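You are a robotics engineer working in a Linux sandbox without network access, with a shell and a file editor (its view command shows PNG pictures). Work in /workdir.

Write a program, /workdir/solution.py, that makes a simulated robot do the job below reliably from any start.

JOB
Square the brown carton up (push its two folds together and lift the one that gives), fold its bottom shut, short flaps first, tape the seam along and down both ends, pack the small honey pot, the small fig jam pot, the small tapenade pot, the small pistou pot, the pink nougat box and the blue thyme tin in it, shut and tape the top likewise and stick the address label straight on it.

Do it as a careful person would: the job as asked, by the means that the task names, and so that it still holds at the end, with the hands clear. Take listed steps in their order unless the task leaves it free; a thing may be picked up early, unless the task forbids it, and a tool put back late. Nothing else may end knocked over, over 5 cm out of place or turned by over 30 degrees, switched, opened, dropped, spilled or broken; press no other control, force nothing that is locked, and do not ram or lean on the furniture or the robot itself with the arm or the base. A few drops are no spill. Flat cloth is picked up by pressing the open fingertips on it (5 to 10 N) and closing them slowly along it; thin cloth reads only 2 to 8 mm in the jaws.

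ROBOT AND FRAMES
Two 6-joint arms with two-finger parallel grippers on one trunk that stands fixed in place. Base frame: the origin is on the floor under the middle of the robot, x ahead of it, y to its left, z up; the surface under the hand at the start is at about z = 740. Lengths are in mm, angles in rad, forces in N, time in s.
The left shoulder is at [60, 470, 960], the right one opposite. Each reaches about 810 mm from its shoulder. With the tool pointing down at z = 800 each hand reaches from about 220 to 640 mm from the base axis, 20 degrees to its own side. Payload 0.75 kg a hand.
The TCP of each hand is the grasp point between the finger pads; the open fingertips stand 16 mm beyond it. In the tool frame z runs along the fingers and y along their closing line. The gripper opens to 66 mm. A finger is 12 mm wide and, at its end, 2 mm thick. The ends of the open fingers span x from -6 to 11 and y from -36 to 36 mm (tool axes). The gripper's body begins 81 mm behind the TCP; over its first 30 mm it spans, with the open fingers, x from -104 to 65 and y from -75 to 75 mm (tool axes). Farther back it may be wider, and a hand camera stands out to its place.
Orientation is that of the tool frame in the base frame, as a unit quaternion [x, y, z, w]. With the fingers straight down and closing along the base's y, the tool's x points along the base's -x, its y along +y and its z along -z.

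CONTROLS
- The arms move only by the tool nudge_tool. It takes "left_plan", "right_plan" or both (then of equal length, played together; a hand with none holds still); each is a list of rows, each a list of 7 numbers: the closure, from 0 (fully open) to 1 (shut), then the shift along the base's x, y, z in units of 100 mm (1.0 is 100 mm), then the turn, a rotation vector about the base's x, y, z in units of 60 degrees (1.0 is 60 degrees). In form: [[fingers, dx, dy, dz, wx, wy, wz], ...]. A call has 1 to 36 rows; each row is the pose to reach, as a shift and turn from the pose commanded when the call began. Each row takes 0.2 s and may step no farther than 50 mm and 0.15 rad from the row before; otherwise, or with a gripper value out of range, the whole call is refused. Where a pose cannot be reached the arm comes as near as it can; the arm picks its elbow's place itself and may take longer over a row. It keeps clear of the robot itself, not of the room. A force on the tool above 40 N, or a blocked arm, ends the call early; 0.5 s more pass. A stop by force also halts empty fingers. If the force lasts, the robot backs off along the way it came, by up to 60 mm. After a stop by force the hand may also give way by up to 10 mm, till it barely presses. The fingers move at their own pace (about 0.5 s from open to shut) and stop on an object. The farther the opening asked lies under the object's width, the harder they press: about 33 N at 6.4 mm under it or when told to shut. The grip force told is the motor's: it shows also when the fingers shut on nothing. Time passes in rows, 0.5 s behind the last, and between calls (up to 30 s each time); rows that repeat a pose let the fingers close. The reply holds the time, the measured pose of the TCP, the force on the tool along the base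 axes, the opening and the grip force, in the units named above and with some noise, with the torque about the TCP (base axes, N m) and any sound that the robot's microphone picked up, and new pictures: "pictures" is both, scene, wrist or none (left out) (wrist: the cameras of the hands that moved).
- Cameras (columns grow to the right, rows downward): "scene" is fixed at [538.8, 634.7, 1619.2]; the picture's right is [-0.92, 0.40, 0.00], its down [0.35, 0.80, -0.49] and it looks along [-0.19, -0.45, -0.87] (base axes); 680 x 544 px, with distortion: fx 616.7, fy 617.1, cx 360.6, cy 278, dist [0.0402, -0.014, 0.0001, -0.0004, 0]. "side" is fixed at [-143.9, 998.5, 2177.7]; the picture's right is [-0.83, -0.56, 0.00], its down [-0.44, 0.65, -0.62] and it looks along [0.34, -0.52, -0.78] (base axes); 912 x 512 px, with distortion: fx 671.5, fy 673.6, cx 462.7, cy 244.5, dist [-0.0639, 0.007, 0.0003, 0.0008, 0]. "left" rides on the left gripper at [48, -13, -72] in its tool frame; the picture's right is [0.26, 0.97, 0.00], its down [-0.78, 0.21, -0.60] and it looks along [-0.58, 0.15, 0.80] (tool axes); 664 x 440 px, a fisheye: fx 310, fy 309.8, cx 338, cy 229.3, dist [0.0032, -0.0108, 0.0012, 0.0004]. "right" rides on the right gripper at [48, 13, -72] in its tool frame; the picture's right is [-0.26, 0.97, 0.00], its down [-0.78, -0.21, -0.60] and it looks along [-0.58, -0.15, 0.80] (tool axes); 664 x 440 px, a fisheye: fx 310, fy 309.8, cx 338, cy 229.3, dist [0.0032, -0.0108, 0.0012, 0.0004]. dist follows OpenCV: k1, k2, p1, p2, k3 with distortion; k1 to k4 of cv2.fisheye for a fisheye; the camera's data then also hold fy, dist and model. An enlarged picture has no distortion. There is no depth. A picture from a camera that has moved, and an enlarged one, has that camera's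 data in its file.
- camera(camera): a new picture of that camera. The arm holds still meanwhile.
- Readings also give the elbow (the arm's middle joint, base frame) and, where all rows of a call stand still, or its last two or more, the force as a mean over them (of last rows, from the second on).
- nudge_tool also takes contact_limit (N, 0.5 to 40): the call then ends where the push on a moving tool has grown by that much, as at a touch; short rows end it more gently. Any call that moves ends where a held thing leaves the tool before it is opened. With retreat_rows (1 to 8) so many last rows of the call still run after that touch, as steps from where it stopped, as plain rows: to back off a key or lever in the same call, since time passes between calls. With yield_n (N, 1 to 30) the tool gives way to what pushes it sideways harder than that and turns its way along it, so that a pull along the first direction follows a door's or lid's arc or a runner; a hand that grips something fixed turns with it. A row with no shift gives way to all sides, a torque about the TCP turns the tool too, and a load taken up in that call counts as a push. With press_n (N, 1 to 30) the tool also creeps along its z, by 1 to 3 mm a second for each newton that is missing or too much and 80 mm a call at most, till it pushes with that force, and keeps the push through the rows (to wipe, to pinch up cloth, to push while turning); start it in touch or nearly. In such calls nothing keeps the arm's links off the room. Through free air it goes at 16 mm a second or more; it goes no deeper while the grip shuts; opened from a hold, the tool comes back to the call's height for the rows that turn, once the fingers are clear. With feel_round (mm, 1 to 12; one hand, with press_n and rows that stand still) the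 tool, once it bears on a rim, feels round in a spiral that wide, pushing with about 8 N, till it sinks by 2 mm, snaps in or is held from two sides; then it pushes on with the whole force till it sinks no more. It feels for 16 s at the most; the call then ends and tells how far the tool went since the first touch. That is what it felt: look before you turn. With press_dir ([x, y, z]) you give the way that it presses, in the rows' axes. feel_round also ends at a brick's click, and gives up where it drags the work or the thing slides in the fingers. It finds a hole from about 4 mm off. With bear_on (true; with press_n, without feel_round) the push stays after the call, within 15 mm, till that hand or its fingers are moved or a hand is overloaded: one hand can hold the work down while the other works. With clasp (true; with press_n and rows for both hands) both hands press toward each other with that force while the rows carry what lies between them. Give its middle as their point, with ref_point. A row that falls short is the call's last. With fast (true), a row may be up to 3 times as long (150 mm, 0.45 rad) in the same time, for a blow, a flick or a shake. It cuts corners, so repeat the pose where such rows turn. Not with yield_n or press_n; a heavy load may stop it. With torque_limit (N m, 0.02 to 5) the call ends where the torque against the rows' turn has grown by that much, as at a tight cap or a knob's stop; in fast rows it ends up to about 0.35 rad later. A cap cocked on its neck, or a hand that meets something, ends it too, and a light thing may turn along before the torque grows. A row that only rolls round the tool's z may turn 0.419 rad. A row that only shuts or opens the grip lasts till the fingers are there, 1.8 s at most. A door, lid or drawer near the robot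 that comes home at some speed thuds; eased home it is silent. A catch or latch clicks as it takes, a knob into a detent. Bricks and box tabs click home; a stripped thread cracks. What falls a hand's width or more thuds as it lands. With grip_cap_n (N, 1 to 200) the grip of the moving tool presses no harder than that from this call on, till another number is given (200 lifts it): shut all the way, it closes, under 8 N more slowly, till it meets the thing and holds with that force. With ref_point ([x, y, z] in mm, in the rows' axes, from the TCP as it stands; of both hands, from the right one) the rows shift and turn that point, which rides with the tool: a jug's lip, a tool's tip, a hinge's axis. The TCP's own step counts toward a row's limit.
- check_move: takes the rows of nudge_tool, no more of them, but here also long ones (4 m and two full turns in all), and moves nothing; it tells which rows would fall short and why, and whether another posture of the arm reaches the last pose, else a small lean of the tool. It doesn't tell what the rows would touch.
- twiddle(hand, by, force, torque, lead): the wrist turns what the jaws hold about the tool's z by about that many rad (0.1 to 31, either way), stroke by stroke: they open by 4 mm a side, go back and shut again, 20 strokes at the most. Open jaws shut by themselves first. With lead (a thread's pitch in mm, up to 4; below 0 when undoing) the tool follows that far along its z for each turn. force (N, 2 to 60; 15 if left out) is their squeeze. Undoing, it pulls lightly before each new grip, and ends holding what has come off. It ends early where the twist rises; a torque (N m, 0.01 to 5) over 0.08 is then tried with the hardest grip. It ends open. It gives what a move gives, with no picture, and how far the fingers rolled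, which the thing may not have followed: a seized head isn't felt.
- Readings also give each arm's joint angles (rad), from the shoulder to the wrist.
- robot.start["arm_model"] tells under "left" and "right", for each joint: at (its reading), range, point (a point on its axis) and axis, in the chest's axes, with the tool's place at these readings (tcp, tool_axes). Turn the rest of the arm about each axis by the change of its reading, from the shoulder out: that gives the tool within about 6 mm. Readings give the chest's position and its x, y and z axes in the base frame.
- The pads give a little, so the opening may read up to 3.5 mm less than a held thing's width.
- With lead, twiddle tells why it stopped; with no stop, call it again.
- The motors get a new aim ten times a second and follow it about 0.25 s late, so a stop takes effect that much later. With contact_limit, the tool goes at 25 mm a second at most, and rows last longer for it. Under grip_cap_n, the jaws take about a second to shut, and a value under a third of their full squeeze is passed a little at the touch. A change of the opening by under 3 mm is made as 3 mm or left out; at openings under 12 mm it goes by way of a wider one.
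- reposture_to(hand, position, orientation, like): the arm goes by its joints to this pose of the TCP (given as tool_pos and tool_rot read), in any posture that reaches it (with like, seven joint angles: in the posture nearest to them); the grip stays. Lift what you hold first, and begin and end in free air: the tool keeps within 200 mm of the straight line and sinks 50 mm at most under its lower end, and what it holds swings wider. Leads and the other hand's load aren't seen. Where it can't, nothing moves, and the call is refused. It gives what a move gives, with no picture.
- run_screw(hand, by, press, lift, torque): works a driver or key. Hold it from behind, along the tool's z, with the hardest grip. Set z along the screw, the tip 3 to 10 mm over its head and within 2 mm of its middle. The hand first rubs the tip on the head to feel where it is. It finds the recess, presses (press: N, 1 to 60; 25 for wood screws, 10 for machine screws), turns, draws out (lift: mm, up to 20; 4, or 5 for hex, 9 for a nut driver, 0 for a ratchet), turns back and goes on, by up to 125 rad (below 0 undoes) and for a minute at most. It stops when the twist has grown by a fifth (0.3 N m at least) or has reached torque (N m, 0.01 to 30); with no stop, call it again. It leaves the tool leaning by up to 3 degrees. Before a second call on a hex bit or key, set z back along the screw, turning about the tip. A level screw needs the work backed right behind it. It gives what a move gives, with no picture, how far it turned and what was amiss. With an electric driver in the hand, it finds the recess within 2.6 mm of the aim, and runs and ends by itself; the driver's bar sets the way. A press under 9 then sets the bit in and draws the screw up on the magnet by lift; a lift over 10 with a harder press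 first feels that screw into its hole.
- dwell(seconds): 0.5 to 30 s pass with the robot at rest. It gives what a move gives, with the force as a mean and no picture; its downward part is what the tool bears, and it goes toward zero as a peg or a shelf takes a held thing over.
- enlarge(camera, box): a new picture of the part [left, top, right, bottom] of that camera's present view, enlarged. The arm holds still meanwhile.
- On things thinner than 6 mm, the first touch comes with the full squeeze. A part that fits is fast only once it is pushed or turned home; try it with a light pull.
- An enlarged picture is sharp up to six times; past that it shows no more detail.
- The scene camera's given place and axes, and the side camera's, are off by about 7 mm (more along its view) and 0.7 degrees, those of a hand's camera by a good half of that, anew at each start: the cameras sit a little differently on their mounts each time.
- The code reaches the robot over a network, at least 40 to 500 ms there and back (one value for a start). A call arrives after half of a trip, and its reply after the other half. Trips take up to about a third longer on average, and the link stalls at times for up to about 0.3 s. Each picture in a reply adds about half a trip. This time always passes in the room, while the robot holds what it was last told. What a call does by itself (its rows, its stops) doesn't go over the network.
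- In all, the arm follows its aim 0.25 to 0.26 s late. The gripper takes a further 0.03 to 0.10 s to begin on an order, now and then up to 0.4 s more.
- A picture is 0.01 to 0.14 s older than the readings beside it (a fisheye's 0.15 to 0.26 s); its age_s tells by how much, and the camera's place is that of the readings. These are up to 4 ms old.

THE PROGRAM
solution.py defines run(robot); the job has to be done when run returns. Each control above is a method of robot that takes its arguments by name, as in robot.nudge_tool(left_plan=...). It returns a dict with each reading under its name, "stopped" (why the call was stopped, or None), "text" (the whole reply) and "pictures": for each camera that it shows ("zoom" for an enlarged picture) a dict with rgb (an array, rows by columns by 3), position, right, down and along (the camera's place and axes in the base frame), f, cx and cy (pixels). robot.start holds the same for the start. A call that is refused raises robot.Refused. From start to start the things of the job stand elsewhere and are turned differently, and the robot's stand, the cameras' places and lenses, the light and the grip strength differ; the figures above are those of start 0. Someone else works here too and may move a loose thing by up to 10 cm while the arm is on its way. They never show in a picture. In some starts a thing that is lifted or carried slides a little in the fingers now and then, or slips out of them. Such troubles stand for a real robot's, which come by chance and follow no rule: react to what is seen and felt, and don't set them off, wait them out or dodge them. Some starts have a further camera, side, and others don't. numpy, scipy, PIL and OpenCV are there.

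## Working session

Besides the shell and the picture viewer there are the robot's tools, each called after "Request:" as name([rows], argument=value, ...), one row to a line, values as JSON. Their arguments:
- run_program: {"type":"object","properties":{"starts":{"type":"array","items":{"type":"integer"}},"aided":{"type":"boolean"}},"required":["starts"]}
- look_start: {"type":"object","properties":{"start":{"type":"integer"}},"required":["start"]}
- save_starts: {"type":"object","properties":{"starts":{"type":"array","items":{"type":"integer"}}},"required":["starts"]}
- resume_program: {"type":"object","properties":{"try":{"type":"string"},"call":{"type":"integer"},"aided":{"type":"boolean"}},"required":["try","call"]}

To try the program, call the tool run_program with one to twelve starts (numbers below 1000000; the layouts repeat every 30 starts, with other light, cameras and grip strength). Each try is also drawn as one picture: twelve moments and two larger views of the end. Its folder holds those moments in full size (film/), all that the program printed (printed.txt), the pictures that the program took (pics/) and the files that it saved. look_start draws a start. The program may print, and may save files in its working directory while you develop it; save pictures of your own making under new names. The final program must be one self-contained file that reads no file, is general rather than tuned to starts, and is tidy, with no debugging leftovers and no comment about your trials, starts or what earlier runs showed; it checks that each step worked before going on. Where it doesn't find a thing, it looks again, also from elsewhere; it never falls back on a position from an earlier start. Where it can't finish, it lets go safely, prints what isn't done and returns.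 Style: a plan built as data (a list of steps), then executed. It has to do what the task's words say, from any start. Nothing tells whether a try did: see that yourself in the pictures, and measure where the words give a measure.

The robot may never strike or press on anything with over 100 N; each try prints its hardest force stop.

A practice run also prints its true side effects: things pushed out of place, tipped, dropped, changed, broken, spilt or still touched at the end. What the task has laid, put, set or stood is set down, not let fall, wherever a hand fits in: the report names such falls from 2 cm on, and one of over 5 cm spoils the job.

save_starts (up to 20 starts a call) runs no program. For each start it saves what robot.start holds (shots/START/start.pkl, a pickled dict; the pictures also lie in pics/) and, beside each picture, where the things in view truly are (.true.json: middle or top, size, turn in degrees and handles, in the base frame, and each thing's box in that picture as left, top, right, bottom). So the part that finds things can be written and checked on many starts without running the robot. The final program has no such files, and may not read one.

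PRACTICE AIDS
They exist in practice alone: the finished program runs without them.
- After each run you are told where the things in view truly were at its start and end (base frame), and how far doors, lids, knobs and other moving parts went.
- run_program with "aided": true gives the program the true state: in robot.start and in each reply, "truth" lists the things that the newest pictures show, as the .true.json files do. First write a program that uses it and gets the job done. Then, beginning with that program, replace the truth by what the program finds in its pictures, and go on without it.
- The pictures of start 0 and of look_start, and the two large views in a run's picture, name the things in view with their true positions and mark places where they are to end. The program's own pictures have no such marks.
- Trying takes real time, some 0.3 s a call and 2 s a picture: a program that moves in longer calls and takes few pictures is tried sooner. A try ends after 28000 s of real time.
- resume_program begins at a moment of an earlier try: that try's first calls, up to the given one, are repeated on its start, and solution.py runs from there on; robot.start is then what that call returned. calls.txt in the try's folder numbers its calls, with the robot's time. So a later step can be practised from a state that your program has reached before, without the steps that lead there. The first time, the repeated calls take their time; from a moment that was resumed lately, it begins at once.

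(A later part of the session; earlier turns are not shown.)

```bash
cd /workdir && cat lib/a_geo.py lib/b_arm.py
```

```text
import copy
from itertools import product

import cv2
import numpy as np
from scipy.optimize import least_squares
from scipy.sparse.csgraph import dijkstra
from scipy.spatial.transform import Rotation

# ---------------------------------------------------------------- geometry (mm, degrees)

X, Y, Z = np.eye(3)
EYE3 = np.eye(3)
HANDS = ('left', 'right')
SIDE = {'left': 1, 'right': -1}
OTHER = {'left': 'right', 'right': 'left'}
TABLE = 740.0


class Trouble(Exception):
    """A step did not work."""


def vec(*a):
    return np.array(a, float)


def norm(v):
    return np.linalg.norm(v, axis=-1)


def unit(v):
    return np.asarray(v, float) / norm(v)[..., None]


def sin(deg):
    return np.sin(np.radians(deg))


def cos(deg):
    return np.cos(np.radians(deg))


def wrap(deg, period=360):
    return (deg + period / 2) % period - period / 2


def heading(v):
    return np.degrees(np.arctan2(v[1], v[0]))


def expm(w):
    return Rotation.from_rotvec(w).as_matrix()


def logm(R):
    return Rotation.from_matrix(R).as_rotvec()


def rot(axis, deg):
    return expm(unit(axis) * np.radians(deg))


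def aim(z, x):
    """Tool axes with the fingers along z and the hand camera's side toward x."""
    z = unit(z)
    x = unit(x - z * np.dot(z, x))
    return np.column_stack([x, np.cross(z, x), z])


def tip_at(p, R, grip=None, tip=(3.5, 0, 16), force=(0, 0, 0)):
    """The waypoint that puts a point of the tool (the fingertips' middle) at p, where it pushes with a force."""
    return p - R @ tip, R, grip, np.r_[force, np.cross(R @ tip, force) / 1000]


def box(lo, hi, origin=np.zeros(3), R=EYE3):
    """A box as (middle, axes, half sizes), from two corners in the frame (origin, R)."""
    lo, hi = vec(*lo), vec(*hi)
    return origin + R @ (lo + hi) / 2, R, abs(hi - lo) / 2


def box_distance(points, b):
    d = np.abs((points - b[0]) @ b[1]) - b[2]
    return norm(np.maximum(d, 0)) + np.minimum(d.max(-1), 0)


def box_skin(b, step=26):
    """Points all over a box's faces."""
    axes = [np.linspace(-1, 1, int(np.ceil(2 * h / step)) + 1) for h in b[2]]
    g = np.stack(np.meshgrid(*axes), -1).reshape(-1, 3)
    return b[0] + (g[abs(g).max(1) == 1] * b[2]) @ b[1].T


# ---------------------------------------------------------------- the arm (joints in rad)

LIMITS = np.array([[-3.054, 3.054], [-1.815, 1.2217], [0.035, 3.106], [-3.054, 3.054], [-1.8326, 2.199], [-3.054, 3.054]])
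UPPER, FORE, HAND = vec(59.55, 0, 300), 300.0, 199.7
# The soft joints: sag per N m of the arm's own weight and of a load, and the width of their friction band.
SAG = np.radians([0, .179, .177, .63, .43, 1])
GIVE = np.radians([.47, .216, .252, .73, 1.55, 5.5])
NO_PUSH = np.zeros(6)
BAND, BAND_PER_NM = np.radians([.27, .158, .325, .138, .08, .28]), np.radians([0, .083, .027, 0, 0, 0])


def hinge(axis, a):
    c, s, R = np.cos(a), np.sin(a), np.zeros(np.shape(a) + (3, 3))
    i, j = (axis + 1) % 3, (axis + 2) % 3
    R[..., axis, axis], R[..., i, i], R[..., j, j], R[..., j, i], R[..., i, j] = 1, c, c, s, -s
    return R


def hand_boxes(side, gap):
    """The gripper in its tool frame."""
    parts = {'rail': box((-17, -76, -73), (19, 76, -102)), 'slide': box((-36, -76, -90), (30, 76, -102)),
             'eye': box((40, -13 * side - 12, -72), (64, -13 * side + 12, -94)), 'wrist': box((-32, -40, -102), (38, 40, -225)),
             'bulge': box((-112, -25, -95), (-78, 25, -139)), 'stem': box((-78, -20, -112), (-32, 20, -139))}
    for s in (-1, 1):
        for k, (z0, z1, x0, x1, y1) in enumerate(((16, 6, -4, 10, 4), (6, -10, -9, 14, 10), (-10, -30, -16, 19, 17), (-30, -73, -26, 27, 25))):
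            parts[f'finger{s}{k}'] = box((x0, s * (gap / 2 + 1.3 * k), z0), (x1, s * (gap / 2 + y1), z1))
    return parts


class Arm:
    """One arm's kinematics, and how its true pose differs from the pose that it reads."""

    def __init__(self, name):
        self.name, self.side = name, SIDE[name]
        self.shoulder = vec(60, 470 * self.side, 960)
        self.signs = vec(-self.side, 1, 1, -self.side, 1, -self.side)
        self.errors = np.zeros(18)  # joint zeros (deg), base shift, base tilt (deg), camera shift, camera turn (deg)
        self.sense, self.trim = np.zeros(6), np.zeros(6)
        self.grip, self.load, self.cargo, self.push = 0.0, None, np.zeros((0, 3)), NO_PUSH
        self.q = self.command = self.goal = self.gap = None

    def links(self, q):
        """The axes of the six links, the elbow and the wrist; q may hold many postures."""
        R, frames = EYE3, []
        for k, axis in enumerate((2, 1, 1, 2, 1, 2)):
            R = R @ hinge(axis, q[..., k] * self.signs[k])
            frames.append(R)
        elbow = self.shoulder + frames[1] @ UPPER
        return frames, elbow, elbow + FORE * frames[2][..., 2]

    def read_pose(self, q):
        frames, _, wrist = self.links(q)
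        return wrist + HAND * frames[5][..., 2], frames[5]

    def read_joints(self, p, R, near=None):
        """Both wrist postures for a pose as read, or the one nearer to the given joints."""
        w = p - HAND * R[:, 2] - self.shoulder
        upper, bend = norm(UPPER), np.arctan2(UPPER[0], UPPER[2])
        c = (w @ w - upper ** 2 - FORE ** 2) / (2 * upper * FORE)
        if abs(c) > 1:
            raise Trouble(f'the {self.name} hand cannot reach {np.round(p)}')
        turn, e = np.arctan2(w[1], w[0]), np.arccos(c)
        lift = np.arctan2(np.hypot(w[0], w[1]), w[2]) - np.arctan2(FORE * np.sin(e), upper + FORE * np.cos(e)) - bend
        M = (hinge(2, turn) @ hinge(1, lift + e + bend)).T @ R
        both = [vec(turn, lift, e + bend, np.arctan2(s * M[1, 2], s * M[0, 2]), s * np.arccos(np.clip(M[2, 2], -1, 1)),
                    np.arctan2(s * M[2, 1], -s * M[2, 0])) * self.signs for s in (1, -1)]
        return both if near is None else min(both, key=lambda q: abs(q - near)[3:].sum())

    def pose(self, q=None, errors=None):
        """The true pose of the TCP."""
        e = self.errors if errors is None else errors
        p, R = self.read_pose((self.q if q is None else q) + np.radians(e[:6]))
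        tilt = expm(np.radians(e[9:12]))
        return self.shoulder + (p - self.shoulder) @ tilt.T + e[6:9], tilt @ R

    def joints(self, p, R, near=None):
        """The joint readings at which the TCP truly has this pose."""
        e, tilt = self.errors, expm(np.radians(self.errors[9:12]))
        return self.read_joints(self.shoulder + (p - e[6:9] - self.shoulder) @ tilt, tilt.T @ R, near) - np.radians(e[:6])

    def tip(self, point=(0, 0, 16)):
        p, R = self.pose()
        return p + R @ vec(*point)

    def lead(self, q, push=NO_PUSH):
        """The joint aim that brings the soft joints to rest at q while the TCP exerts a force and a torque (N, N m)."""
        F, elbow, wrist = self.links(q)
        origins = np.array([self.shoulder, self.shoulder, elbow, wrist, wrist, wrist])
        axes = np.array([f[:, k] for f, k in zip(F, (2, 1, 1, 2, 1, 2))]) * self.signs[:, None]

        def torque(kg, point, link=5):
            return np.cross(point - origins, axes)[:, 2] * 9.81e-3 * kg * (np.arange(6) <= link)

        own = (torque(.79, self.shoulder + F[1] @ vec(20, 0, 206), 1) + torque(.32, elbow + 105 * F[2][:, 2], 2)
               + torque(.41, elbow + 250 * F[2][:, 2], 3) + torque(.115, wrist + 46 * F[4][:, 2], 4)
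               + torque(.55, wrist + F[5] @ vec(-12, 0, 112)))
        load = torque(self.load[0], wrist + F[5] @ (self.load[1] + HAND * Z)) if self.load else 0
        load = load - np.cross(axes, wrist + HAND * F[5][:, 2] - origins) @ push[:3] / 1000 - axes @ push[3:]
        return q - SAG * own - GIVE * load + (BAND + BAND_PER_NM * abs(own + load)) * self.sense - self.trim

    def boxes(self, q=None):
        """The arm as an obstacle."""
        q = self.q if q is None else q
        p, R = self.pose(q)
        F, elbow, _ = self.links(q)
        parts = [(p + R @ c, R, half) for c, _, half in hand_boxes(self.side, 66 * (1 - self.grip)).values()]
        if len(self.cargo):
            parts.append(box(self.cargo.min(0), self.cargo.max(0), p, R))
        return parts + [box((-30, -42, -30), (30, 42, 325), elbow, F[2]), box((-30, -50, 0), (85, 50, 330), self.shoulder, F[1])]

    def skin(self, q, gap=None):
        """Points all over the hand, its cargo and the forearm, for each posture of q."""
        gap = 66 * (1 - self.grip) if gap is None else gap
        hand = np.vstack([box_skin(b) for b in hand_boxes(self.side, gap).values()] + [self.cargo])
        p, R = self.pose(q)
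        F, elbow, _ = self.links(q)
        fore = box_skin(box((-28, -40, 0), (28, 40, 320)), 45)
        return np.concatenate([p[:, None] + hand @ R.transpose(0, 2, 1), elbow[:, None] + fore @ F[3].transpose(0, 2, 1)], 1)

    def room(self, q, boxes, gap=None):
        """The clearance of each posture of q (rows) from each box (columns)."""
        points = self.skin(q, gap)
        middle = points.mean(1)
        reach = norm(points - middle[:, None]).max(1)
        out = np.array([box_distance(middle, b) - reach for b in boxes]).T
        for k, b in enumerate(boxes):
            near = out[:, k] < 40
            if near.any():
                out[near, k] = box_distance(points[near], b).min(1)
        return out

    def follow(self, poses, q):
        out = []
        for w in poses:
            q = self.joints(w[0], w[1], q)
            out.append(q)
        return np.array(out)

    def posture_for(self, poses):
        """Joints for the first pose from which the others follow well inside the joints' ranges."""
        def margin(q):
            Q = self.follow(poses, q)
            ends = np.minimum(Q - LIMITS[:, 0], LIMITS[:, 1] - Q)[:, 3:].min()
            jump = abs(np.diff(Q, axis=0, prepend=Q[:1])).max()
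            return min(ends, abs(Q[:, 4]).min(), 2.2 - jump, .35) - .02 * abs(q - self.q).max()
        return max(self.joints(*poses[0][:2]), key=margin)

    def route(self, goal, boxes, margin=22):
        """Postures that lead to the goal on straight joint moves, clear of the boxes."""
        ends = np.array([self.q, goal])
        own = np.minimum(margin, self.room(ends, boxes) - 2)

        def free(a, b, first, last):
            t = np.linspace(0, 1, int(abs((b - a) * [3, 3, 3, 1.5, 1.5, 1]).max() / .12) + 3)[:, None]
            Q = a + (b - a) * t
            need = np.full((len(Q), len(boxes)), float(margin))
            p = self.pose(Q)[0]
            for k, used in ((0, first), (1, last)):
                if used:
                    need = np.minimum(need, own[k] + .12 * norm(p - p[-k])[:, None])
            return (self.room(Q, boxes) >= need).all()

        if free(*ends, True, True):
            return [goal]
        rng = np.random.default_rng(0)
        for count in (120, 400):
            t = np.clip(rng.uniform(-.3, 1.3, (count, 1)), 0, 1)
            spread = rng.uniform(.1, 1, (count, 1)) * [.45, .45, .45, .7, .7, .7]
            nodes = ends[0] + (ends[1] - ends[0]) * t + (rng.normal(size=(count, 6)) - [0, .7, 0, 0, 0, 0]) * spread
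            nodes = np.clip(nodes, LIMITS[:, 0] + .1, LIMITS[:, 1] - .1)
            nodes = np.vstack([ends, nodes[self.room(nodes, boxes).min(1) > margin + 3]])
            cost, checked = norm((nodes[:, None] - nodes) * [2, 2, 2, 1, 1, 1]) ** 1.2 + .5, set()
            for _ in range(count):
                length, before = dijkstra(cost, indices=0, return_predecessors=True)
                if np.isinf(length[1]):
                    break
                path = [1]
                while path[0]:
                    path.insert(0, before[path[0]])
                for i, j in zip(path, path[1:]):
                    if (i, j) not in checked and not free(nodes[i], nodes[j], i == 0, j == 1):
                        cost[i, j] = cost[j, i] = np.inf
                        break
                    checked.add((i, j))
                else:
                    return list(nodes[path[1:]])
        raise Trouble(f'no free way for the {self.name} arm')
```

```bash
cd /workdir && cat lib/c_rig.py lib/d_things.py
```

```text
# ---------------------------------------------------------------- moving both arms

class Rig:
    """Moves the arms by their true poses. A waypoint is (position, axes[, closure[, push]]); None keeps a part as it is."""

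    def __init__(self, robot):
        self.robot, self.last, self.heard = robot, {}, ''
        self.arms = {h: Arm(h) for h in HANDS}
        self.things = {'table': [box((150, -1000, 600), (1100, 1000, TABLE))],
                       'stand': [box((-200, -620, 700), (165, 620, 833)), box((-290, -60, 833), (-180, 60, 1700))],
                       'shoulders': [box((-65, -65, -127), (65, 65, 30), arm.shoulder) for arm in self.arms.values()],
                       'card': [box((650, -400, TABLE), (900, 200, 1050))]}
        self.note(robot.start)
        self.forget_goals(HANDS)

    def note(self, reply):
        self.last.update(reply)
        for h, arm in self.arms.items():
            R = Rotation.from_quat(self.last[h + '_tool_rot']).as_matrix()
            arm.q = arm.read_joints(vec(*self.last[h + '_tool_pos']), R, np.delete(self.last[h + '_joint angles'], 2))
            arm.gap = self.last[h + '_finger_gap']

    def call(self, name, **args):
        try:
            reply = getattr(self.robot, name)(**args)
        except self.robot.Refused as why:
            self.forget_goals(HANDS)
            raise Trouble(f'{name} was refused: {why}')
        self.note(reply)
        self.heard += ' '.join(line for line in reply['text'].splitlines() if line.startswith('heard'))
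        return reply

    def forget_goals(self, hands):
        for h in hands:
            arm = self.arms[h]
            arm.command, arm.goal, arm.push = arm.read_pose(arm.q), arm.pose(), NO_PUSH

    def obstacles(self, hand=None, but=()):
        boxes = [b for name, boxes in self.things.items() if name not in but for b in boxes]
        return boxes + (self.arms[OTHER[hand]].boxes() if hand else [])

    def ease(self, hand, poses, but=()):
        """How well a hand can follow these poses: 0 at best, less the nearer it gets to things or to its joints' ends."""
        arm = self.arms[hand]
        try:
            Q = arm.follow(poses, arm.posture_for(poses))
        except Trouble:
            return -99
        room = arm.room(Q, self.obstacles(but=('table', *but)), 66 * (1 - poses[0][2])).min()
        margins = vec(np.minimum(Q - LIMITS[:, 0], LIMITS[:, 1] - Q).min(), abs(Q[:, 4]).min(), Q[:, 2].min() - .45,
                      1.7 - abs(np.diff(Q, axis=0, prepend=Q[:1])).max(), room / 40)
        return -(np.maximum(0, .4 - margins) ** 2).sum()

    def travel(self, hand, *poses, wrist=None):
        """Go round everything to the first pose, in a posture that suits the others too."""
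        arm = self.arms[hand]
        if len(poses[0]) > 2 and poses[0][2] not in (None, arm.grip):
            self.go(**{hand: (None, None, poses[0][2])})
        arm.sense[:], arm.trim[:] = 0, 0
        goal = arm.posture_for(poses) if wrist is None else arm.joints(*poses[0][:2])[wrist]
        way = arm.route(goal, self.obstacles(hand))
        while way:
            p = arm.pose(np.linspace(arm.q, way[0], 15))[0]
            if norm(p - np.linspace(p[0], p[-1], 15)).max() > 130 or p[:, 2].min() < min(p[0, 2], p[-1, 2]) - 30:
                way.insert(0, (arm.q + way[0]) / 2)
                continue
            q = arm.lead(way.pop(0))
            arm.command = p, R = arm.read_pose(q)
            reply = self.call('reposture_to', hand=hand, position=p.tolist(),
                              orientation=Rotation.from_matrix(R).as_quat().tolist(), like=np.insert(q, 2, 0).tolist())
            if reply['stopped']:
                self.forget_goals([hand])
                raise Trouble(f'the {hand} arm was stopped: {reply["stopped"]}')
        arm.goal, arm.push = poses[0][:2], NO_PUSH

    def rows(self, ways, step, turn, start='goal'):
        """Cut the hands' waypoints into rows that are played together."""
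        now = {h: (*getattr(self.arms[h], start), self.arms[h].grip, self.arms[h].push) for h in ways}
        rows = {h: [] for h in ways}
        for k in range(max(map(len, ways.values()))):
            to, turns, n = {}, {}, 1
            for h, way in ways.items():
                w = (*way[min(k, len(way) - 1)], None, None)
                to[h] = tuple(old if new is None else new for old, new in zip(now[h], w))
                turns[h] = logm(to[h][1] @ now[h][1].T)
                n = max(n, norm(to[h][0] - now[h][0]) / step, np.degrees(norm(turns[h])) / turn, norm(to[h][3] - now[h][3]) / 3)
            for h in ways:
                (p, R, _, push), n = now[h], np.ceil(n)
                rows[h] += [(p + (to[h][0] - p) * t, expm(turns[h] * t) @ R, to[h][2], push + (to[h][3] - push) * t)
                            for t in np.arange(1, n + 1) / n]
            now = to
        return rows

    def go(self, step=25, turn=6, hold=0, limits=None, **ways):
        """Move through waypoints on straight lines."""
        rows = self.rows({h: w if isinstance(w, list) else [w] for h, w in ways.items()}, step, turn)
        commands = {}
        for h in ways:
            arm, commands[h] = self.arms[h], []
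            rows[h] += rows[h][-1:] * hold
            q = arm.joints(*arm.goal, arm.q)
            for p, R, grip, push in rows[h]:
                q, old = arm.joints(p, R, q), q
                arm.sense = np.clip(arm.sense + (q - old) / np.radians(.04), -1, 1)
                commands[h].append((*arm.read_pose(arm.lead(q, push)), grip))
        self.watch(rows)
        commands = self.rows(commands, 48, 8.3, 'command')
        for first in range(0, len(commands[h]), 36):
            plans = {}
            for h in ways:
                arm, part = self.arms[h], commands[h][first:first + 36]
                plans[h + '_plan'] = [[float(grip), *((p - arm.command[0]) / 100).tolist(),
                                       *(logm(R @ arm.command[1].T) / np.radians(60)).tolist()] for p, R, grip, _ in part]
                arm.command, arm.grip, arm.goal, arm.push = part[-1][:2], part[-1][2], rows[h][-1][:2], rows[h][-1][3]
            reply = self.call('nudge_tool', **plans, **(limits or {}))
            if reply['stopped']:
                self.forget_goals(ways)
                raise Trouble(f'a move was stopped: {reply["stopped"]}')

    def watch(self, rows):
        pass

    def shift(self, hand, by, grip=None, **options):
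        self.go(**{hand: (self.arms[hand].goal[0] + by, None, grip, NO_PUSH)}, **options)

    def lag(self, hand, point=(0, 0, 0)):
        """Where a point of the tool is, from where it was sent: a hand that meets something stays behind."""
        (p, R), (goal, axes) = self.arms[hand].pose(), self.arms[hand].goal
        return p - goal + (R - axes) @ point

    def settle(self, *hands):
        """Take out what the hands are off their goals in free air."""
        for h in hands:
            arm = self.arms[h]
            arm.trim += .8 * (arm.q - arm.joints(*arm.goal, arm.q))
        self.go(**{h: (None, None) for h in hands})


# ---------------------------------------------------------------- the things

LONG, WIDE, FLAP, CARD = 105.0, 95.0, 96.0, 3.5  # half the inner length and width, flap length, thickness of the card
RIM, SHORT_RIM = 45.5, 42.0  # creases of the long and the short flaps, from the walls' middle
FLAPS = ('far', 'near', 'left', 'right')
LYING = rot(Y, -90) @ rot(Z, 90)  # on its left wall, with its bottom toward the robot
DOWN = aim(-Z, -X)


class Carton:
    """The carton at rest on the table. Its x runs along the seam and its z to the end that is worked on, whose flaps
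    are bent in by the angles upper; those of the other end are open or shut. Skew is its angle out of square."""

    def __init__(self, place, axes, upper=(0, 0, 0, 0), lower=0, skew=0):
        self.axes, self.flaps, self.lower, self.skew = axes, dict(zip(FLAPS, upper)), lower, skew
        self.middle = np.zeros(3)
        self.middle = vec(*place[:2], TABLE - min(c[2] - abs(A[2]) @ half for c, A, half in self.boxes()))

    def but(self, place=None, axes=None, skew=None, **flaps):
        return Carton(self.middle if place is None else place, self.axes if axes is None else axes,
                      {**self.flaps, **flaps}.values(), self.lower, self.skew if skew is None else skew)

    def at(self, *p):
        return self.middle + self.axes @ vec(*p)

    def wall(self, name):
        """A wall's middle, its axes (level, upward, outward) and its half sizes."""
        lean, s = vec(sin(self.skew), cos(self.skew), 0), 1 if name in ('far', 'left') else -1
        middle, out, half = (LONG * X, vec(lean[1], -lean[0], 0), (WIDE, SHORT_RIM)) if name in FLAPS[:2] else (WIDE * lean, Y, (LONG, RIM))
        axes = np.array([vec(-out[1], out[0], 0) * s, Z, out * s]).T
        return self.at(*s * (middle + out * CARD / 2)), self.axes @ axes, vec(*half, CARD / 2)

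    def flap(self, name, angle=None, end=1):
        """The middle of a flap's crease and its axes: along the crease, along the flap, outward."""
        middle, axes, half = self.wall(name)
        axes = axes * [end, end, 1]
        return middle + axes[:, 1] * half[1], axes @ hinge(0, -np.radians(self.flaps[name] if angle is None else angle))

    def boxes(self):
        parts = [self.wall(name) for name in FLAPS]
        for name, (_, _, half) in zip(FLAPS, parts[:4]):
            for crease, axes in (self.flap(name), self.flap(name, self.lower, -1)):
                parts.append((crease + axes[:, 1] * FLAP / 2, axes, vec(half[0] - 3, FLAP / 2, CARD / 2)))
        return parts


def frame(place, z=TABLE):
    """Origin and axes of a level thing at a place (x, y, heading)."""
    return vec(place[0], place[1], z), rot(Z, place[2])


def flat_boxes(place):
    """The flat carton; its place is that of the wall that lies on the table between y = -105 and 105."""
    return [box((-142, -295, 0), (142, 105, 14), *frame(place))]


# The label's place is its middle, with its free end toward -x.
LABEL_TOP, LABEL_HALF = TABLE + 75, (55, 46)


def feeder_boxes(place):
    return [box((-31, -60, -75), (87, 60, 0), *frame(place, LABEL_TOP)), box((-55, -46, -2), (55, 46, 0), *frame(place, LABEL_TOP))]


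# The gun's frame: origin in the roller's middle, x from the handle to the roller, y to the blade's side, z up as it lies.
GUN_LEVEL, GUN_HOLD = TABLE + 29, vec(-198, 33.5, -5)
GUN_GRIP = aim(-cos(20) * Z - sin(20) * X, -X)
GUN_BOXES = [box((-162, 3, -25), (-52, 113, 29)), box((-295, 21, -16), (-167, 46, 16)), box((-178, 10, -29), (-60, 66, -26)),
             box((-60, -8, -29), (12, 27, 25))]
RING = np.array([[cos(a), sin(a), 0] for a in range(0, 360, 10)])
GUN_RIM = np.vstack([RING * 55 + vec(-107, 58, z) for z in (-25, 25)] + [RING * 12 + z * Z for z in (-27, 25)]
                    + [[(-178, 74, -29), (-178, 18, -29), (-10, -4, -29), (-12, 25.5, 25), (-12, 25.5, -27)]]
                    + [[(-295, y, z) for y in (21, 46) for z in (-16, 16)]])


def gun_boxes(place):
    origin, axes = frame(place, GUN_LEVEL)
    return [(origin + axes @ middle, axes, half) for middle, _, half in GUN_BOXES]


POT = vec(49, 49, 42)
GOODS = {'honey pot': POT, 'fig jam pot': POT, 'tapenade pot': POT, 'pistou pot': POT,
         'nougat box': vec(70, 40, 28), 'thyme tin': vec(62, 45, 34)}
BOARD = TABLE + 8


def good_box(name, place, foot=BOARD):
    half = GOODS[name] * (.45 if GOODS[name] is POT else .5)
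    return box((-half[0], -half[1], 0), (half[0], half[1], GOODS[name][2]), *frame(place, foot))
```

```bash
cd /workdir && cat lib/e_sight.py lib/f_eyes.py
```

```text
# ---------------------------------------------------------------- pictures from the hands' cameras

def cast(origin, rays, boxes):
    """How far each ray goes until it meets one of the boxes."""
    best = np.full(len(rays), np.inf)
    for middle, axes, half in boxes:
        o, d = (origin - middle) @ axes, rays @ axes + 1e-9
        a, b = (-half - o) / d, (half - o) / d
        enter, leave = np.minimum(a, b).max(1), np.maximum(a, b).min(1)
        best = np.where((enter < leave) & (enter > 0), np.minimum(enter, best), best)
    return best


def sample(image, uv):
    flat = uv.reshape(-1, 1, 2).astype(np.float32)
    parts = [cv2.remap(image, flat[k:k + 30000], None, cv2.INTER_LINEAR) for k in range(0, len(flat), 30000)]
    return np.concatenate(parts).reshape(uv.shape[:-1] + image.shape[2:])


class View:
    """A fisheye picture, the joint readings that go with it, and which of its pixels the robot does not hide."""

    def __init__(self, arm, other, picture):
        self.arm, self.q = arm, arm.q
        p, R = arm.read_pose(arm.q)
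        self.mount = R.T @ (picture['position'] - p), R.T @ np.array([picture[k] for k in ('right', 'down', 'along')]).T
        self.focus, self.centre, self.dist = vec(picture['f'], picture['fy']), vec(picture['cx'], picture['cy']), picture['dist']
        self.rgb = cv2.GaussianBlur(picture['rgb'].astype(np.float32), (0, 0), .7)
        self.camera = self.pose()
        rows, columns = self.rgb.shape[:2]
        uv = np.stack(np.meshgrid(np.arange(1.5, columns, 4), np.arange(1.5, rows, 4)), -1)
        p, R = arm.pose()
        fingers = [(p + R @ c, R, half + 1.5) for name, (c, _, half) in hand_boxes(arm.side, arm.gap).items() if 'finger' in name]
        clear = np.isinf(cast(self.camera[0], self.rays(uv.reshape(-1, 2)), fingers + other.boxes())).reshape(uv.shape[:2])
        clear &= norm(uv - self.centre) < 1.04 * self.focus[0]
        self.free = cv2.resize(clear.astype(np.float32), (columns, rows), interpolation=cv2.INTER_NEAREST)

    def pose(self, errors=None):
        e = self.arm.errors if errors is None else errors
        p, R = self.arm.pose(self.q, e)
        return p + R @ (self.mount[0] + e[12:15]), R @ expm(np.radians(e[15:18])) @ self.mount[1]

    def stretch(self, angle):
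        return 1 + sum(k * np.minimum(angle, 1.3) ** (2 * n + 2) for n, k in enumerate(self.dist))

    def project(self, points, camera=None):
        origin, axes = camera or self.camera
        d = (points - origin) @ axes
        r = norm(d[..., :2]) + 1e-9
        angle = np.arctan2(r, d[..., 2])
        return self.centre + self.focus * d[..., :2] * (angle * self.stretch(angle) / r)[..., None]

    def rays(self, uv):
        xy = (uv - self.centre) / self.focus
        r = angle = norm(xy) + 1e-9
        for _ in range(5):
            angle = r / self.stretch(angle)
        return np.column_stack([xy * (np.sin(angle) / r)[:, None], np.cos(angle)]) @ self.camera[1].T

    def across(self, points, along, out):
        """Where edge points lie in the picture, and the unit steps across their edges there, toward out."""
        uv = self.project(points)
        step = unit(self.project(points + along) - uv)[:, ::-1] * [1, -1]
        return uv, step * np.sign(((self.project(points + out) - uv) * step).sum(1))[:, None]

    def trace(self, uv, step, like, reach):
        """For each expected edge point: how far along its step a thing of this likeness ends, or nan."""
        s = np.arange(-reach - 4, reach + 5)
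        line = uv[:, None] + step[:, None] * s[:, None]
        rgb, free = sample(self.rgb, line), sample(self.free, line) > .99
        alike = like(rgb)
        change = np.pad(norm(rgb[:, 2:] - rgb[:, :-2]), ((0, 0), (1, 1)))
        inside, outside = (alike[:, :-8] + alike[:, 1:-7]) / 2, (alike[:, 8:] + alike[:, 7:-1]) / 2
        strength = change[:, 4:-4] * inside * np.clip(1.05 + 2 / reach - outside, 0, 1) * free[:, :-8] * free[:, 8:]
        best, rows = (strength * (1 - .4 * (s[4:-4] / reach) ** 2)).argmax(1), np.arange(len(uv))
        near = best[:, None] + 4 + np.arange(-2, 3)
        weight = change[rows[:, None], near] ** 3 + 1e-6
        return np.where(strength[rows, best] > 12, (weight * s[near]).sum(1) / weight.sum(1), np.nan)


class Match:
    """Edges that were expected in a view, and where they were found."""

    def __init__(self, view, edges, like, reach):
        uv, step = view.across(*edges)
        off = view.trace(uv, step, like, reach)
        self.view, self.used, self.count = view, np.isfinite(off), (sample(view.free, uv) > .5).sum()
        self.step, self.found = step[self.used], (uv + step * off[:, None])[self.used]
        self.share = (abs(off[self.used]) < 1.5).sum() / max(self.count, 30)

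    def misfit(self, points, camera=None):
        return ((self.view.project(points[self.used], camera) - self.found) * self.step).sum(1)


def ramp(x, low, high):
    return np.clip((x - low) / (high - low), 0, 1)


def tints(rgb):
    """Red over green and green over blue as shares of the brightness, and the brightness."""
    r, g, b = np.moveaxis(rgb, -1, 0)
    return (r - g) / (r + g + b + 30), (g - b) / (r + g + b + 30), (r + g + b) / 3


def brown(rgb):
    warm, yellow, light = tints(rgb)
    return ramp(warm, -.02, 0) * ramp(warm + yellow, .04, .08) * ramp(light, 20, 35)


def dark(rgb):
    return ramp(rgb.max(-1), 150, 70)


def polygon(corners, step=10, closed=True):
    """Edge points of a level polygon that runs counterclockwise: places, directions along and outward."""
    corners, parts = np.array(corners, float), []
    for a, b in zip(corners, np.roll(corners, -1, 0)[:None if closed else -1]):
        if norm(b - a) > 12:
            t = np.linspace(4, norm(b - a) - 4, int(norm(b - a) / step) + 2)[:, None]
            parts.append(np.stack([a + t * unit(b - a), 0 * t + unit(b - a), 0 * t + np.cross(unit(b - a), Z)]))
    return np.concatenate(parts, 1)


def moved(edges, place):
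    """Edges of a thing at a place (x, y, heading)."""
    out = edges @ rot(Z, place[2]).T
    out[0, :, :2] += place[:2]
    return out


def refine(x, spread, measure, reaches, centre=None):
    """Robust Gauss-Newton. measure(x, reach) looks for edges and gives their misfit as a function of x."""
    x, centre = np.array(x, float), np.array(x if centre is None else centre, float)
    for reach in reaches:
        misfit = measure(x, reach)
        r = misfit(x)
        J = np.array([(misfit(x + d) - r) / .01 for d in np.diag(.01 * spread)]).T
        step = np.zeros(len(x))
        for scale in np.maximum(.7, reach / vec(2, 3, 4, 6, 6, 6)):
            W = J.T / (1 + ((r + J @ step) / scale) ** 2) / (4 + scale ** 2)
            step = -np.linalg.solve(W @ J + np.eye(len(x)), W @ r + (x - centre) / spread)
        x = x + step * spread
    return x


def search(views, edges, like, place, span, width):
    """The place (x, y, heading) within a span of the given one at which a thing's outline best parts its colour from the rest."""
    radius = norm(edges[0, :, :2]).max()
    edges, steps = edges[:, ::edges.shape[1] // 70 + 1], vec(1, 1, np.degrees(1 / radius)) * width * .7
    grid = [np.linspace(-s, s, 2 * int(np.ceil(s / d)) + 1) + p for p, s, d in zip(place, span, steps)]
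    shifts = np.stack(np.meshgrid(grid[0], grid[1], 0), -1).reshape(-1, 1, 3)
    scores = np.zeros((len(grid[2]), len(shifts)))
    for view in views:
        blur = width * view.focus[0] / norm(view.camera[0] - vec(*place[:2], edges[0, :, 2].mean())) / 2.5
        image = cv2.GaussianBlur((like(view.rgb) - .5) * view.free, (0, 0), blur)
        for k, turn in enumerate(grid[2]):
            points, _, out = edges @ rot(Z, turn).T
            for sign in (1, -1):
                scores[k] += sign * sample(image, view.project(points - sign * width * out + shifts)).mean(1) / len(views)
    k, n = np.unravel_index(scores.argmax(), scores.shape)
    return vec(*shifts[n, 0, :2], grid[2][k]), scores[k, n]

# ---------------------------------------------------------------- finding things

def flat_edges():
    """The outline of the flat carton's upper layer, with the slots between its flaps."""
    half = [(42, 105.4), (42, 102.3), (138.5, 102.3), (138.5, -82.2), (48, -82.2), (48, -88.3), (142.3, -88.3),
            (142.3, -292.7), (45.5, -292.7), (45.5, -295.5)]
    return polygon([(x, y, TABLE + np.interp(y, (-85, 105), (13.5, 7))) for x, y in [(-x, y) for x, y in half] + half[::-1]], 8)


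def finger_edges():
    """The two edges that the hand's camera sees of each open finger, in the tool's frame."""
    t = np.linspace(.12, 1, 14)[:, None]
    lines = (vec(4.96, 29.98, 12), vec(-4.14, 32.35, -14), -X - Y), (vec(11.6, 31.16, 12), vec(17.14, 41.55, -14), X + Y)
    return np.concatenate([np.stack([a + (b - a) * t, unit(b - a) + 0 * t, out + 0 * t]) * [1, s, 1] for a, b, out in lines for s in (-1, 1)], 1)


FLAT_EDGES, FINGER_EDGES = flat_edges(), finger_edges()
ARM_SPREAD = vec(1, 1, 1, 2, 2, 4, 4, 4, 4, .4, .4, .4, .4, .4, .4, .2, .2, .2)


def fit_camera(view, camera, edges, like, spread):
    """Shift and turn a camera until the edges lie on those in its picture. Gives the change and the match."""
    view, found = copy.copy(view), []

    def nudged(x):
        return camera[0] + x[:3], expm(np.radians(x[3:])) @ camera[1]

    def measure(x, reach):
        view.camera = nudged(x)
        found.append(Match(view, edges, like, reach))
        return lambda x: found[-1].misfit(edges[0], nudged(x))

    x = refine(np.zeros(6), spread, measure, (25, 18, 12, 8, 5, 3, 3))
    return x, found[-1]


def camera_mount(views):
    """How a hand's camera is off its given place, from where it sees the open fingers."""
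    view = copy.copy(views[0])
    view.rgb, view.free = np.mean([v.rgb for v in views], 0), np.ones_like(view.free)
    return fit_camera(view, view.mount, FINGER_EDGES, dark, vec(2.6, 2.6, 2.6, .15, .15, .15))[0]


def find_flat(view, place, span):
    """The flat carton's rough place, and its outline in this picture."""
    place, _ = search([view], FLAT_EDGES, brown, place, span, 14)
    return place, fit_camera(view, view.camera, moved(FLAT_EDGES, place), brown, vec(20, 20, 20, 4, 4, 4))[1]


def calibration(matches, mounts, place):
    """The errors of both arms and the flat carton's place that explain all views of it, and each view's misfit."""
    def misfits(x):
        points, errors = moved(FLAT_EDGES, x[36:])[0], dict(zip(HANDS, (x[:18], x[18:36])))
        return [m.misfit(points, m.view.pose(errors[m.view.arm.name])) for m in matches]

    x = np.r_[np.zeros(12), mounts['left'], np.zeros(12), mounts['right'], place]
    x = refine(x, np.r_[ARM_SPREAD, ARM_SPREAD, 50, 50, 20], lambda *_: lambda x: np.concatenate(misfits(x)), (200, 60, 20, 6, 3, 3))
    return dict(zip(HANDS, (x[:18], x[18:36]))), x[36:], np.array([np.median(abs(r)) for r in misfits(x)])


# Views of the flat carton that tell the joints' errors apart: azimuth, elevation, distance, roll, wrist posture.
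CALIBRATION_VIEWS = [(140, 55, 260, 150, 0), (200, 35, 390, 90, 0), (110, 40, 340, 120, 0), (120, 45, 390, 15, 0),
                     (130, 35, 410, -105, 1), (90, 40, 390, 165, 1), (80, 35, 400, -75, 1)]


class Eyes(Rig):
    """Takes the hands' cameras to where they see things, and measures these."""

    def viewpoint(self, hand, point, azimuth, elevation, distance, roll, pitch=24):
        """The pose from which a hand's camera looks at a point; the azimuth runs from ahead round the hand's own side."""
        s = SIDE[hand]
        away = vec(cos(elevation) * cos(azimuth), s * cos(elevation) * sin(azimuth), sin(elevation))
        R = aim(-away, Z) @ rot(Z, roll * s) @ rot(Y, pitch)
        return point + away * distance - R @ vec(48, 0, -72), R, 0

    def view(self, hand):
        self.call('dwell', seconds=.5)
        return View(self.arms[hand], self.arms[OTHER[hand]], self.call('camera', camera=hand)['pictures'][hand])

    def look(self, hand, point, azimuth, elevation, distance):
        """A view of a point from about this direction, from a place that is easy to get to."""
        arm, options = self.arms[hand], []
        for a, e, roll in product((0, -20, 20, -45, 45), (0, -12, 12, -24), range(0, 360, 30)):
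            pose = self.viewpoint(hand, point, azimuth + a, elevation + e, distance, roll, 18)
            try:
                postures = arm.joints(*pose[:2])
            except Trouble:
                continue
            options += [(abs(a) / 30 + abs(e) / 12 + abs(sin(roll)) / 2 + norm(q - arm.q) / 2, wrist, q, pose) for wrist, q in enumerate(postures)
                        if (q > LIMITS[:, 0] + .15).all() and (q < LIMITS[:, 1] - .15).all() and abs(q[4]) > .3 and .75 < q[2] < 2.6]
        boxes = self.obstacles(hand)
        for _, wrist, q, pose in sorted(options, key=lambda o: o[0]):
            if arm.room(q[None], boxes, 66).min() > 28:
                self.travel(hand, pose, wrist=wrist)
                return self.view(hand)
        raise Trouble(f'the {hand} hand has no place to look from')

    def calibrate(self):
        """Find the flat carton and use it as the target that shows how the arms' readings are off."""
        self.things['unknown'] = [box((150, -1000, TABLE), (1100, 1000, TABLE + 90))]
        place, span = vec(420, 95, 5), (110, 110, 30)
        place, _ = find_flat(self.view('right'), place, span)
        matches, mounts = [], {}
        for hand in HANDS[::-1]:
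            views = []
            for *where, wrist in CALIBRATION_VIEWS:
                origin, axes = frame(place)
                try:
                    self.travel(hand, self.viewpoint(hand, origin - 95 * axes[:, 1], *where), wrist=wrist)
                except Trouble:
                    continue
                views.append(self.view(hand))
                match = find_flat(views[-1], place, (110, 110, 30))[1]
                if match.share > .45:
                    matches.append(match)
            if sum(m.view.arm.name == hand for m in matches) < 4:
                raise Trouble(f'the {hand} camera did not see the flat carton')
            mounts[hand] = camera_mount(views)
            self.travel(hand, self.viewpoint(hand, vec(450, 380 * SIDE[hand], 770), 180, 75, 300, 180))
        errors, self.flat, misfits = calibration(matches, mounts, place)
        if np.sort(misfits)[-2] > 1.6:
            raise Trouble('the views of the flat carton disagree')
        for hand, arm in self.arms.items():
            arm.errors = errors[hand]
            arm.goal = arm.pose()
        self.things['carton'] = flat_boxes(self.flat)
```

```bash
cd /workdir && sed -n 1,215p lib/g_job.py
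```

```text
# ---------------------------------------------------------------- the work

def corners(b):
    return box_skin(b, 1000)


class Job(Eyes):
    """The steps of the job. Each looks before it acts, and checks what it has done."""

    def __init__(self, robot):
        super().__init__(robot)
        self.flat = self.carton = self.gun = self.label = None
        self.goods = {}

    def expect(self, carton):
        self.carton, self.things['carton'] = carton, carton.boxes()
        return carton

    def park(self, *hands):
        for h in hands:
            self.travel(h, tip_at(vec(340, 330 * SIDE[h], 980), DOWN, 0))

    # ------------------------------------------------------------ squaring

    def squaring(self, place, along, angle, press=0, bend=0, off=(0, 0), up=(0, 0)):
        """Both hands at the folds of the carton, which lay flat at this place and is open by an angle. The right one presses
        toward the wall's foot and bends the creases; the left one holds against it and slides the carton toward the table's middle."""
        origin, axes = frame(place)
        slide = (SQUARED_Y - place[1]) * np.interp(angle, (20, 60), (0, 1))
        force = press * vec(0, cos(angle), -sin(angle)) + bend * vec(0, sin(angle), cos(angle))
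        against = force[1] - .4 * force[2] * np.interp(angle, (15, 25, 60, 70, 86), (0, 1, 1, 0, -.5))
        left = vec(along, LONG + CARD * sin(angle) + off[0] + slide, 2.5 + up[0])
        right = vec(along, slide - LONG - 2 * WIDE * cos(angle) - off[1], CARD + 2 * WIDE * sin(angle) + up[1])
        tilts = np.interp(angle, (30, 60, 84), (17, 22, 28)), np.interp(angle, (10, 45, 87, 112), (14, 35, 40, 32))
        return {'left': tip_at(origin + axes @ left, axes @ rot(X, -tilts[0]) @ aim(-Z, -Y), 1, (9, 0, 16), axes @ (-max(against, 0) * Y)),
                'right': tip_at(origin + axes @ right, axes @ rot(X, tilts[1]) @ DOWN, 0, (0, -33, 16), axes @ force)}

    def squaring_ease(self, place, along):
        way = [self.squaring(place, along, 2, off=(7, 7))] + [self.squaring(place, along, a) for a in (12, 20, 32, 50, 86)]
        rim = box_skin(flat_boxes(place)[0], 15)
        room = min(box_distance(rim, b).min() for b in self.obstacles(but=('table', 'carton')))
        return sum(self.ease(h, [w[h] for w in way], ['carton']) for h in HANDS) - max(0, .4 - room / 40) ** 2

    def slide_flat(self):
        """Slide the flat carton, by two fingertips on it, to where the hands get at both its folds."""
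        options = [(vec(x, y, 0), along) for x in (360, 380, 400) for y in range(50, 160, 10) for along in (0, -25)]
        goal, self.along = max(options, key=lambda o: self.squaring_ease(*o) - abs(o[0] - (405, 90, 0)).sum() / 5000 + o[1] / 5000)
        for _ in range(4):
            place = self.see_flat()
            if (abs(place - goal) < (10, 6, 2.5)).all():
                return

            def tips(t, up=0, force=0):
                out = {}
                for h, y in (('left', 20), ('right', -220)):
                    a, b, p = (origin + axes @ vec(0, y, 12 + up) for origin, axes in map(frame, (place, goal, place + t * (goal - place))))
                    out[h] = tip_at(p, rot(X, -8 * SIDE[h]) @ DOWN, 1, force=force * (.4 * (t > 0) * (b - a) / max(norm(b - a), 5) - Z))
                return out

            for h in HANDS:
                self.travel(h, tips(0, 70)[h], tips(1)[h])
            self.go(**tips(0), step=15)
            self.go(**tips(0, 0, 9))
            self.go(**{h: [tips(t, 0, 9)[h] for t in (.02, .25, .5, .75, 1)] for h in HANDS}, step=8)
            self.go(**{h: [tips(1)[h], tips(1, 70)[h]] for h in HANDS}, step=15)
            self.flat, self.things['carton'] = goal, flat_boxes(goal)
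        raise Trouble('the flat carton does not slide into place')

    def square(self):
        """Push the two folds together, lift the right one, and bend the walls on past square so that they stay."""
        def hands(*state, **more):
            return self.squaring(self.flat, self.along, *state, **more)

        def opening(*angles):
            way = [hands(a, np.interp(a, (60, 86, 95, 102, 112, 125), (16, 25, 25, 15, 8, 3)), .089 * min(a, 62) + cos(a)) for a in angles]
            return {h: [w[h] for w in way] for h in HANDS}

        for h in HANDS:
            self.travel(h, hands(2, off=(7, 7), up=(60, 60))[h], *opening(12, 50, 86, 135)[h])
        self.go(**hands(2, off=(7, 7), up=(6, 5)), step=12)
        self.settle(*HANDS)
        self.go(**hands(2, off=(7, 7)), step=3)
        self.go(**hands(2), step=3)
        self.go(**hands(2, 16), hold=1)
        self.go(**opening(7), step=3, hold=1)
        self.go(**opening(12, 20, 30), step=6)
        if abs(norm(self.arms['left'].tip((9, 0, 16)) - self.arms['right'].tip((0, -33, 16))) - 387) > 7:
            self.go(**hands(30))
            self.go(**{h: [hands(a)[h] for a in (20, 10, 4)] for h in HANDS}, step=10)
            self.go(**{h: [hands(4, off=(8, 8), up=(z, z))[h] for z in (0, 60)] for h in HANDS}, step=10)
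            raise Trouble('the flat carton does not open')
        self.go(**opening(45, 60, 72, 86), step=8)
        self.go(left=hands(86, off=(14, 0), up=(3, 0))['left'], right=opening(94)['right'], step=5)
        self.go(left=[hands(86, off=(y, 0), up=(z, 0))['left'] for y, z in ((18, 45), (95, 150), (190, 230))])
        self.go(right=opening(102, 112, 125, 135.5)['right'], step=8)
        self.call('dwell', seconds=7)
        self.go(right=[hands(a, 0, bend, up=(0, up))['right'] for a, bend, up in ((130, 3, 1), (115, 1, 1), (100, 0, 2), (90, 0, 3), (78, 0, 4))], step=6)
        self.go(right=hands(76, off=(0, 20), up=(0, 50))['right'], step=12)
        self.expect(Carton((self.flat[0], SQUARED_Y), rot(Z, self.flat[2]) @ LYING))
        if abs(self.see_carton('left').skew) > 18:
            raise Trouble('the carton does not stay square')

    # ------------------------------------------------------------ moving the carton

    def tip(self, place, axes, contact):
        """Clasp the carton by its sides, lift it a little, tip it by a quarter turn and set it down at a place."""
        start = self.carton
        across = np.round(start.axes.T @ Y * .7)
        half, before = abs(across @ vec(LONG, WIDE, 0)) + 1.5, start.axes @ across
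        yaw = wrap(heading(axes @ across) - heading(before))
        turn = np.degrees(logm(rot(Z, -yaw) @ axes @ start.axes.T) @ before)
        down = -Z * np.sign(start.axes[2, 2] + axes[2, 2])

        def hands(t, up=0, out=0, force=0):
            carton = start.but(start.middle[:2] + t * (place - start.middle[:2]), rot(Z, yaw * t) @ rot(before, turn * t) @ start.axes)
            p, side, eye = carton.at(*contact) + up * Z, carton.axes @ across, carton.axes @ down
            lean = 11 * eye[2]
            return {'left': tip_at(p + (half + out) * side, aim(-cos(lean) * side - sin(lean) * eye, eye), 0, force=-force * side),
                    'right': tip_at(p - (half + out) * side, aim(cos(11) * side - sin(11) * Z, -Z), 1, force=force * side)}

        way = [hands(0, 0, 0, 10)] + [hands(t, 15, 0, 10) for t in np.linspace(0, 1, 10)] + [hands(1, 0, 0, 10)]
        for h in HANDS:
            self.travel(h, hands(0, 15, 25)[h], *[w[h] for w in way])
        self.go(**hands(0, 0, 3), step=10)
        self.go(**way[0])
        self.go(**way[1], step=12)
        self.go(**{h: [w[h] for w in way[2:]] for h in HANDS}, step=12, turn=5)
        self.go(**hands(1))
        self.go(**hands(1, 15, 25), step=10)
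        self.expect(start.but(place, axes))
        self.see_carton('left')

    def other_end(self):
        """From here on, work on the end that is still open."""
        self.expect(Carton(self.carton.middle, self.carton.axes @ rot(Y, 180), lower=90))

    def swing(self, place):
        """Take the carton by a long flap and turn it till its seam runs away from the robot."""
        start = self.carton

        def hand(t, back=0, grip=1, up=0):
            carton = start.but(start.middle[:2] + t * (place - start.middle[:2]), rot(Z, (1 - t) * heading(start.axes[:, 0])))
            crease, axes = carton.flap('left')
            R = carton.axes @ rot(Y, 15 - 37 * t) @ DOWN
            return tip_at(crease + 66 * axes[:, 1] - back * R[:, 2] + up * Z, R, grip)

        self.travel('left', hand(0, 55, .5), hand(.5), hand(1))
        self.go(left=hand(0, 0, .5), step=15)
        self.go(left=hand(0), hold=2)
        self.go(left=[hand(t, up=2) for t in np.linspace(0, 1, 6)] + [hand(1)], step=12, turn=4)
        self.go(left=hand(1, 0, .6), hold=2)
        self.go(left=[hand(1, 42, .6), (hand(1, 42)[0] + vec(-20, 50, 10), None)])
        self.expect(start.but(place, EYE3))
        self.see_carton('left')

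    def shove(self, hand, place):
        """Push the upright carton sideways to a place with the tips of an open hand."""
        start, s = self.carton, SIDE[hand]

        def at(t, out=0, up=0, force=0):
            axes = rot(Z, heading(start.axes[:, 0]) * max(0, 1 - 2 * t))
            p = np.r_[start.middle[:2] + t * (place - start.middle[:2]), start.middle[2]] + axes @ vec(0, s * (WIDE + CARD + out), 20 + up)
            return tip_at(p, axes @ aim(vec(0, -s * cos(30), -sin(30)), -Z), 0, (-2, 0, 16), -s * force * Y)

        self.travel(hand, at(0, 25, 25), at(0), at(1))
        self.go(**{hand: [at(0, 5)] + [at(t, force=2) for t in (.25, .5, 1)]}, step=10)
        self.go(**{hand: at(1, 25, 25)})
        self.expect(start.but(place, EYE3))
        self.see_carton(hand)

    # ------------------------------------------------------------ the flaps

    def fold_short(self, most, tilts, lean, aside):
        """Push both short flaps in at once, on past level, so that they stay well bent. The left hand takes the far one.
        Tilts, lean and aside give, over the flaps' angle, how each hand stands to get there."""
        carton = self.carton

        def hand(h, angle, off=3, up=65):
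            name = 'far' if h == 'left' else 'near'
            crease, axes = carton.flap(name, angle)
            out, side = carton.wall(name)[1][:, 2], carton.axes[:, 1] * SIDE[h]
            tilt, over, along = (np.interp(angle, (0, 45, 80, most), row[h]) for row in (tilts, lean, aside))
            back = cos(tilt) * (cos(over) * Z + sin(over) * side) + sin(tilt) * out
            return tip_at(crease + up * axes[:, 1] + off * axes[:, 2] + along * side, aim(-back, -out), 1, (9 if angle < tilt + 45 else 4, 0, 16))

        def both(angles, *more):
            return {h: [hand(h, a, *more) for a in angles] for h in HANDS}

        for h in HANDS:
            self.travel(h, hand(h, 0, 16, 105 if tilts[h][0] < 20 else 80), *both((0, 60, most))[h])
        self.go(**both([0], 14), step=10)
        self.go(**both(np.linspace(0, most, 10)), step=8, hold=1)
        rest = .58 * (most - 9)
        self.go(**both(np.linspace(most, rest - 12, 6)), step=10)
        self.go(**both([rest - 20], 25, 85))
        self.expect(carton.but(far=rest, near=rest, skew=0))
        seen = self.see_carton('left')
        if min(seen.flaps['far'], seen.flaps['near']) < 35:
            raise Trouble('the short flaps do not stay bent')

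    def holder(self, x, y, z, force=0, along=0, grip=0):
        """The left hand lying low across the carton's end, its fingertips at this place above the creases."""
        axes = self.carton.axes
        return tip_at(self.carton.at(x, y, RIM + z), axes @ aim(-sin(60) * Y - cos(60) * Z, Z), grip, (0, 0, 16), axes @ vec(along, 0, -force))

    def fold_long(self, tilt, most, eye):
        """Hold the short flaps down, fold each long flap over them by its end, and leave the left hand lying on both."""
        carton = self.carton

        def presser(z):
            R = carton.axes @ rot(X, max(0, z - 50) * .3) @ aim(-Z, Y)
            return tip_at(carton.at(0, -20 - max(0, z - 65) / 2, RIM + z), R, 0)

        def pinch(h, angle, back=0, grip=1):
```

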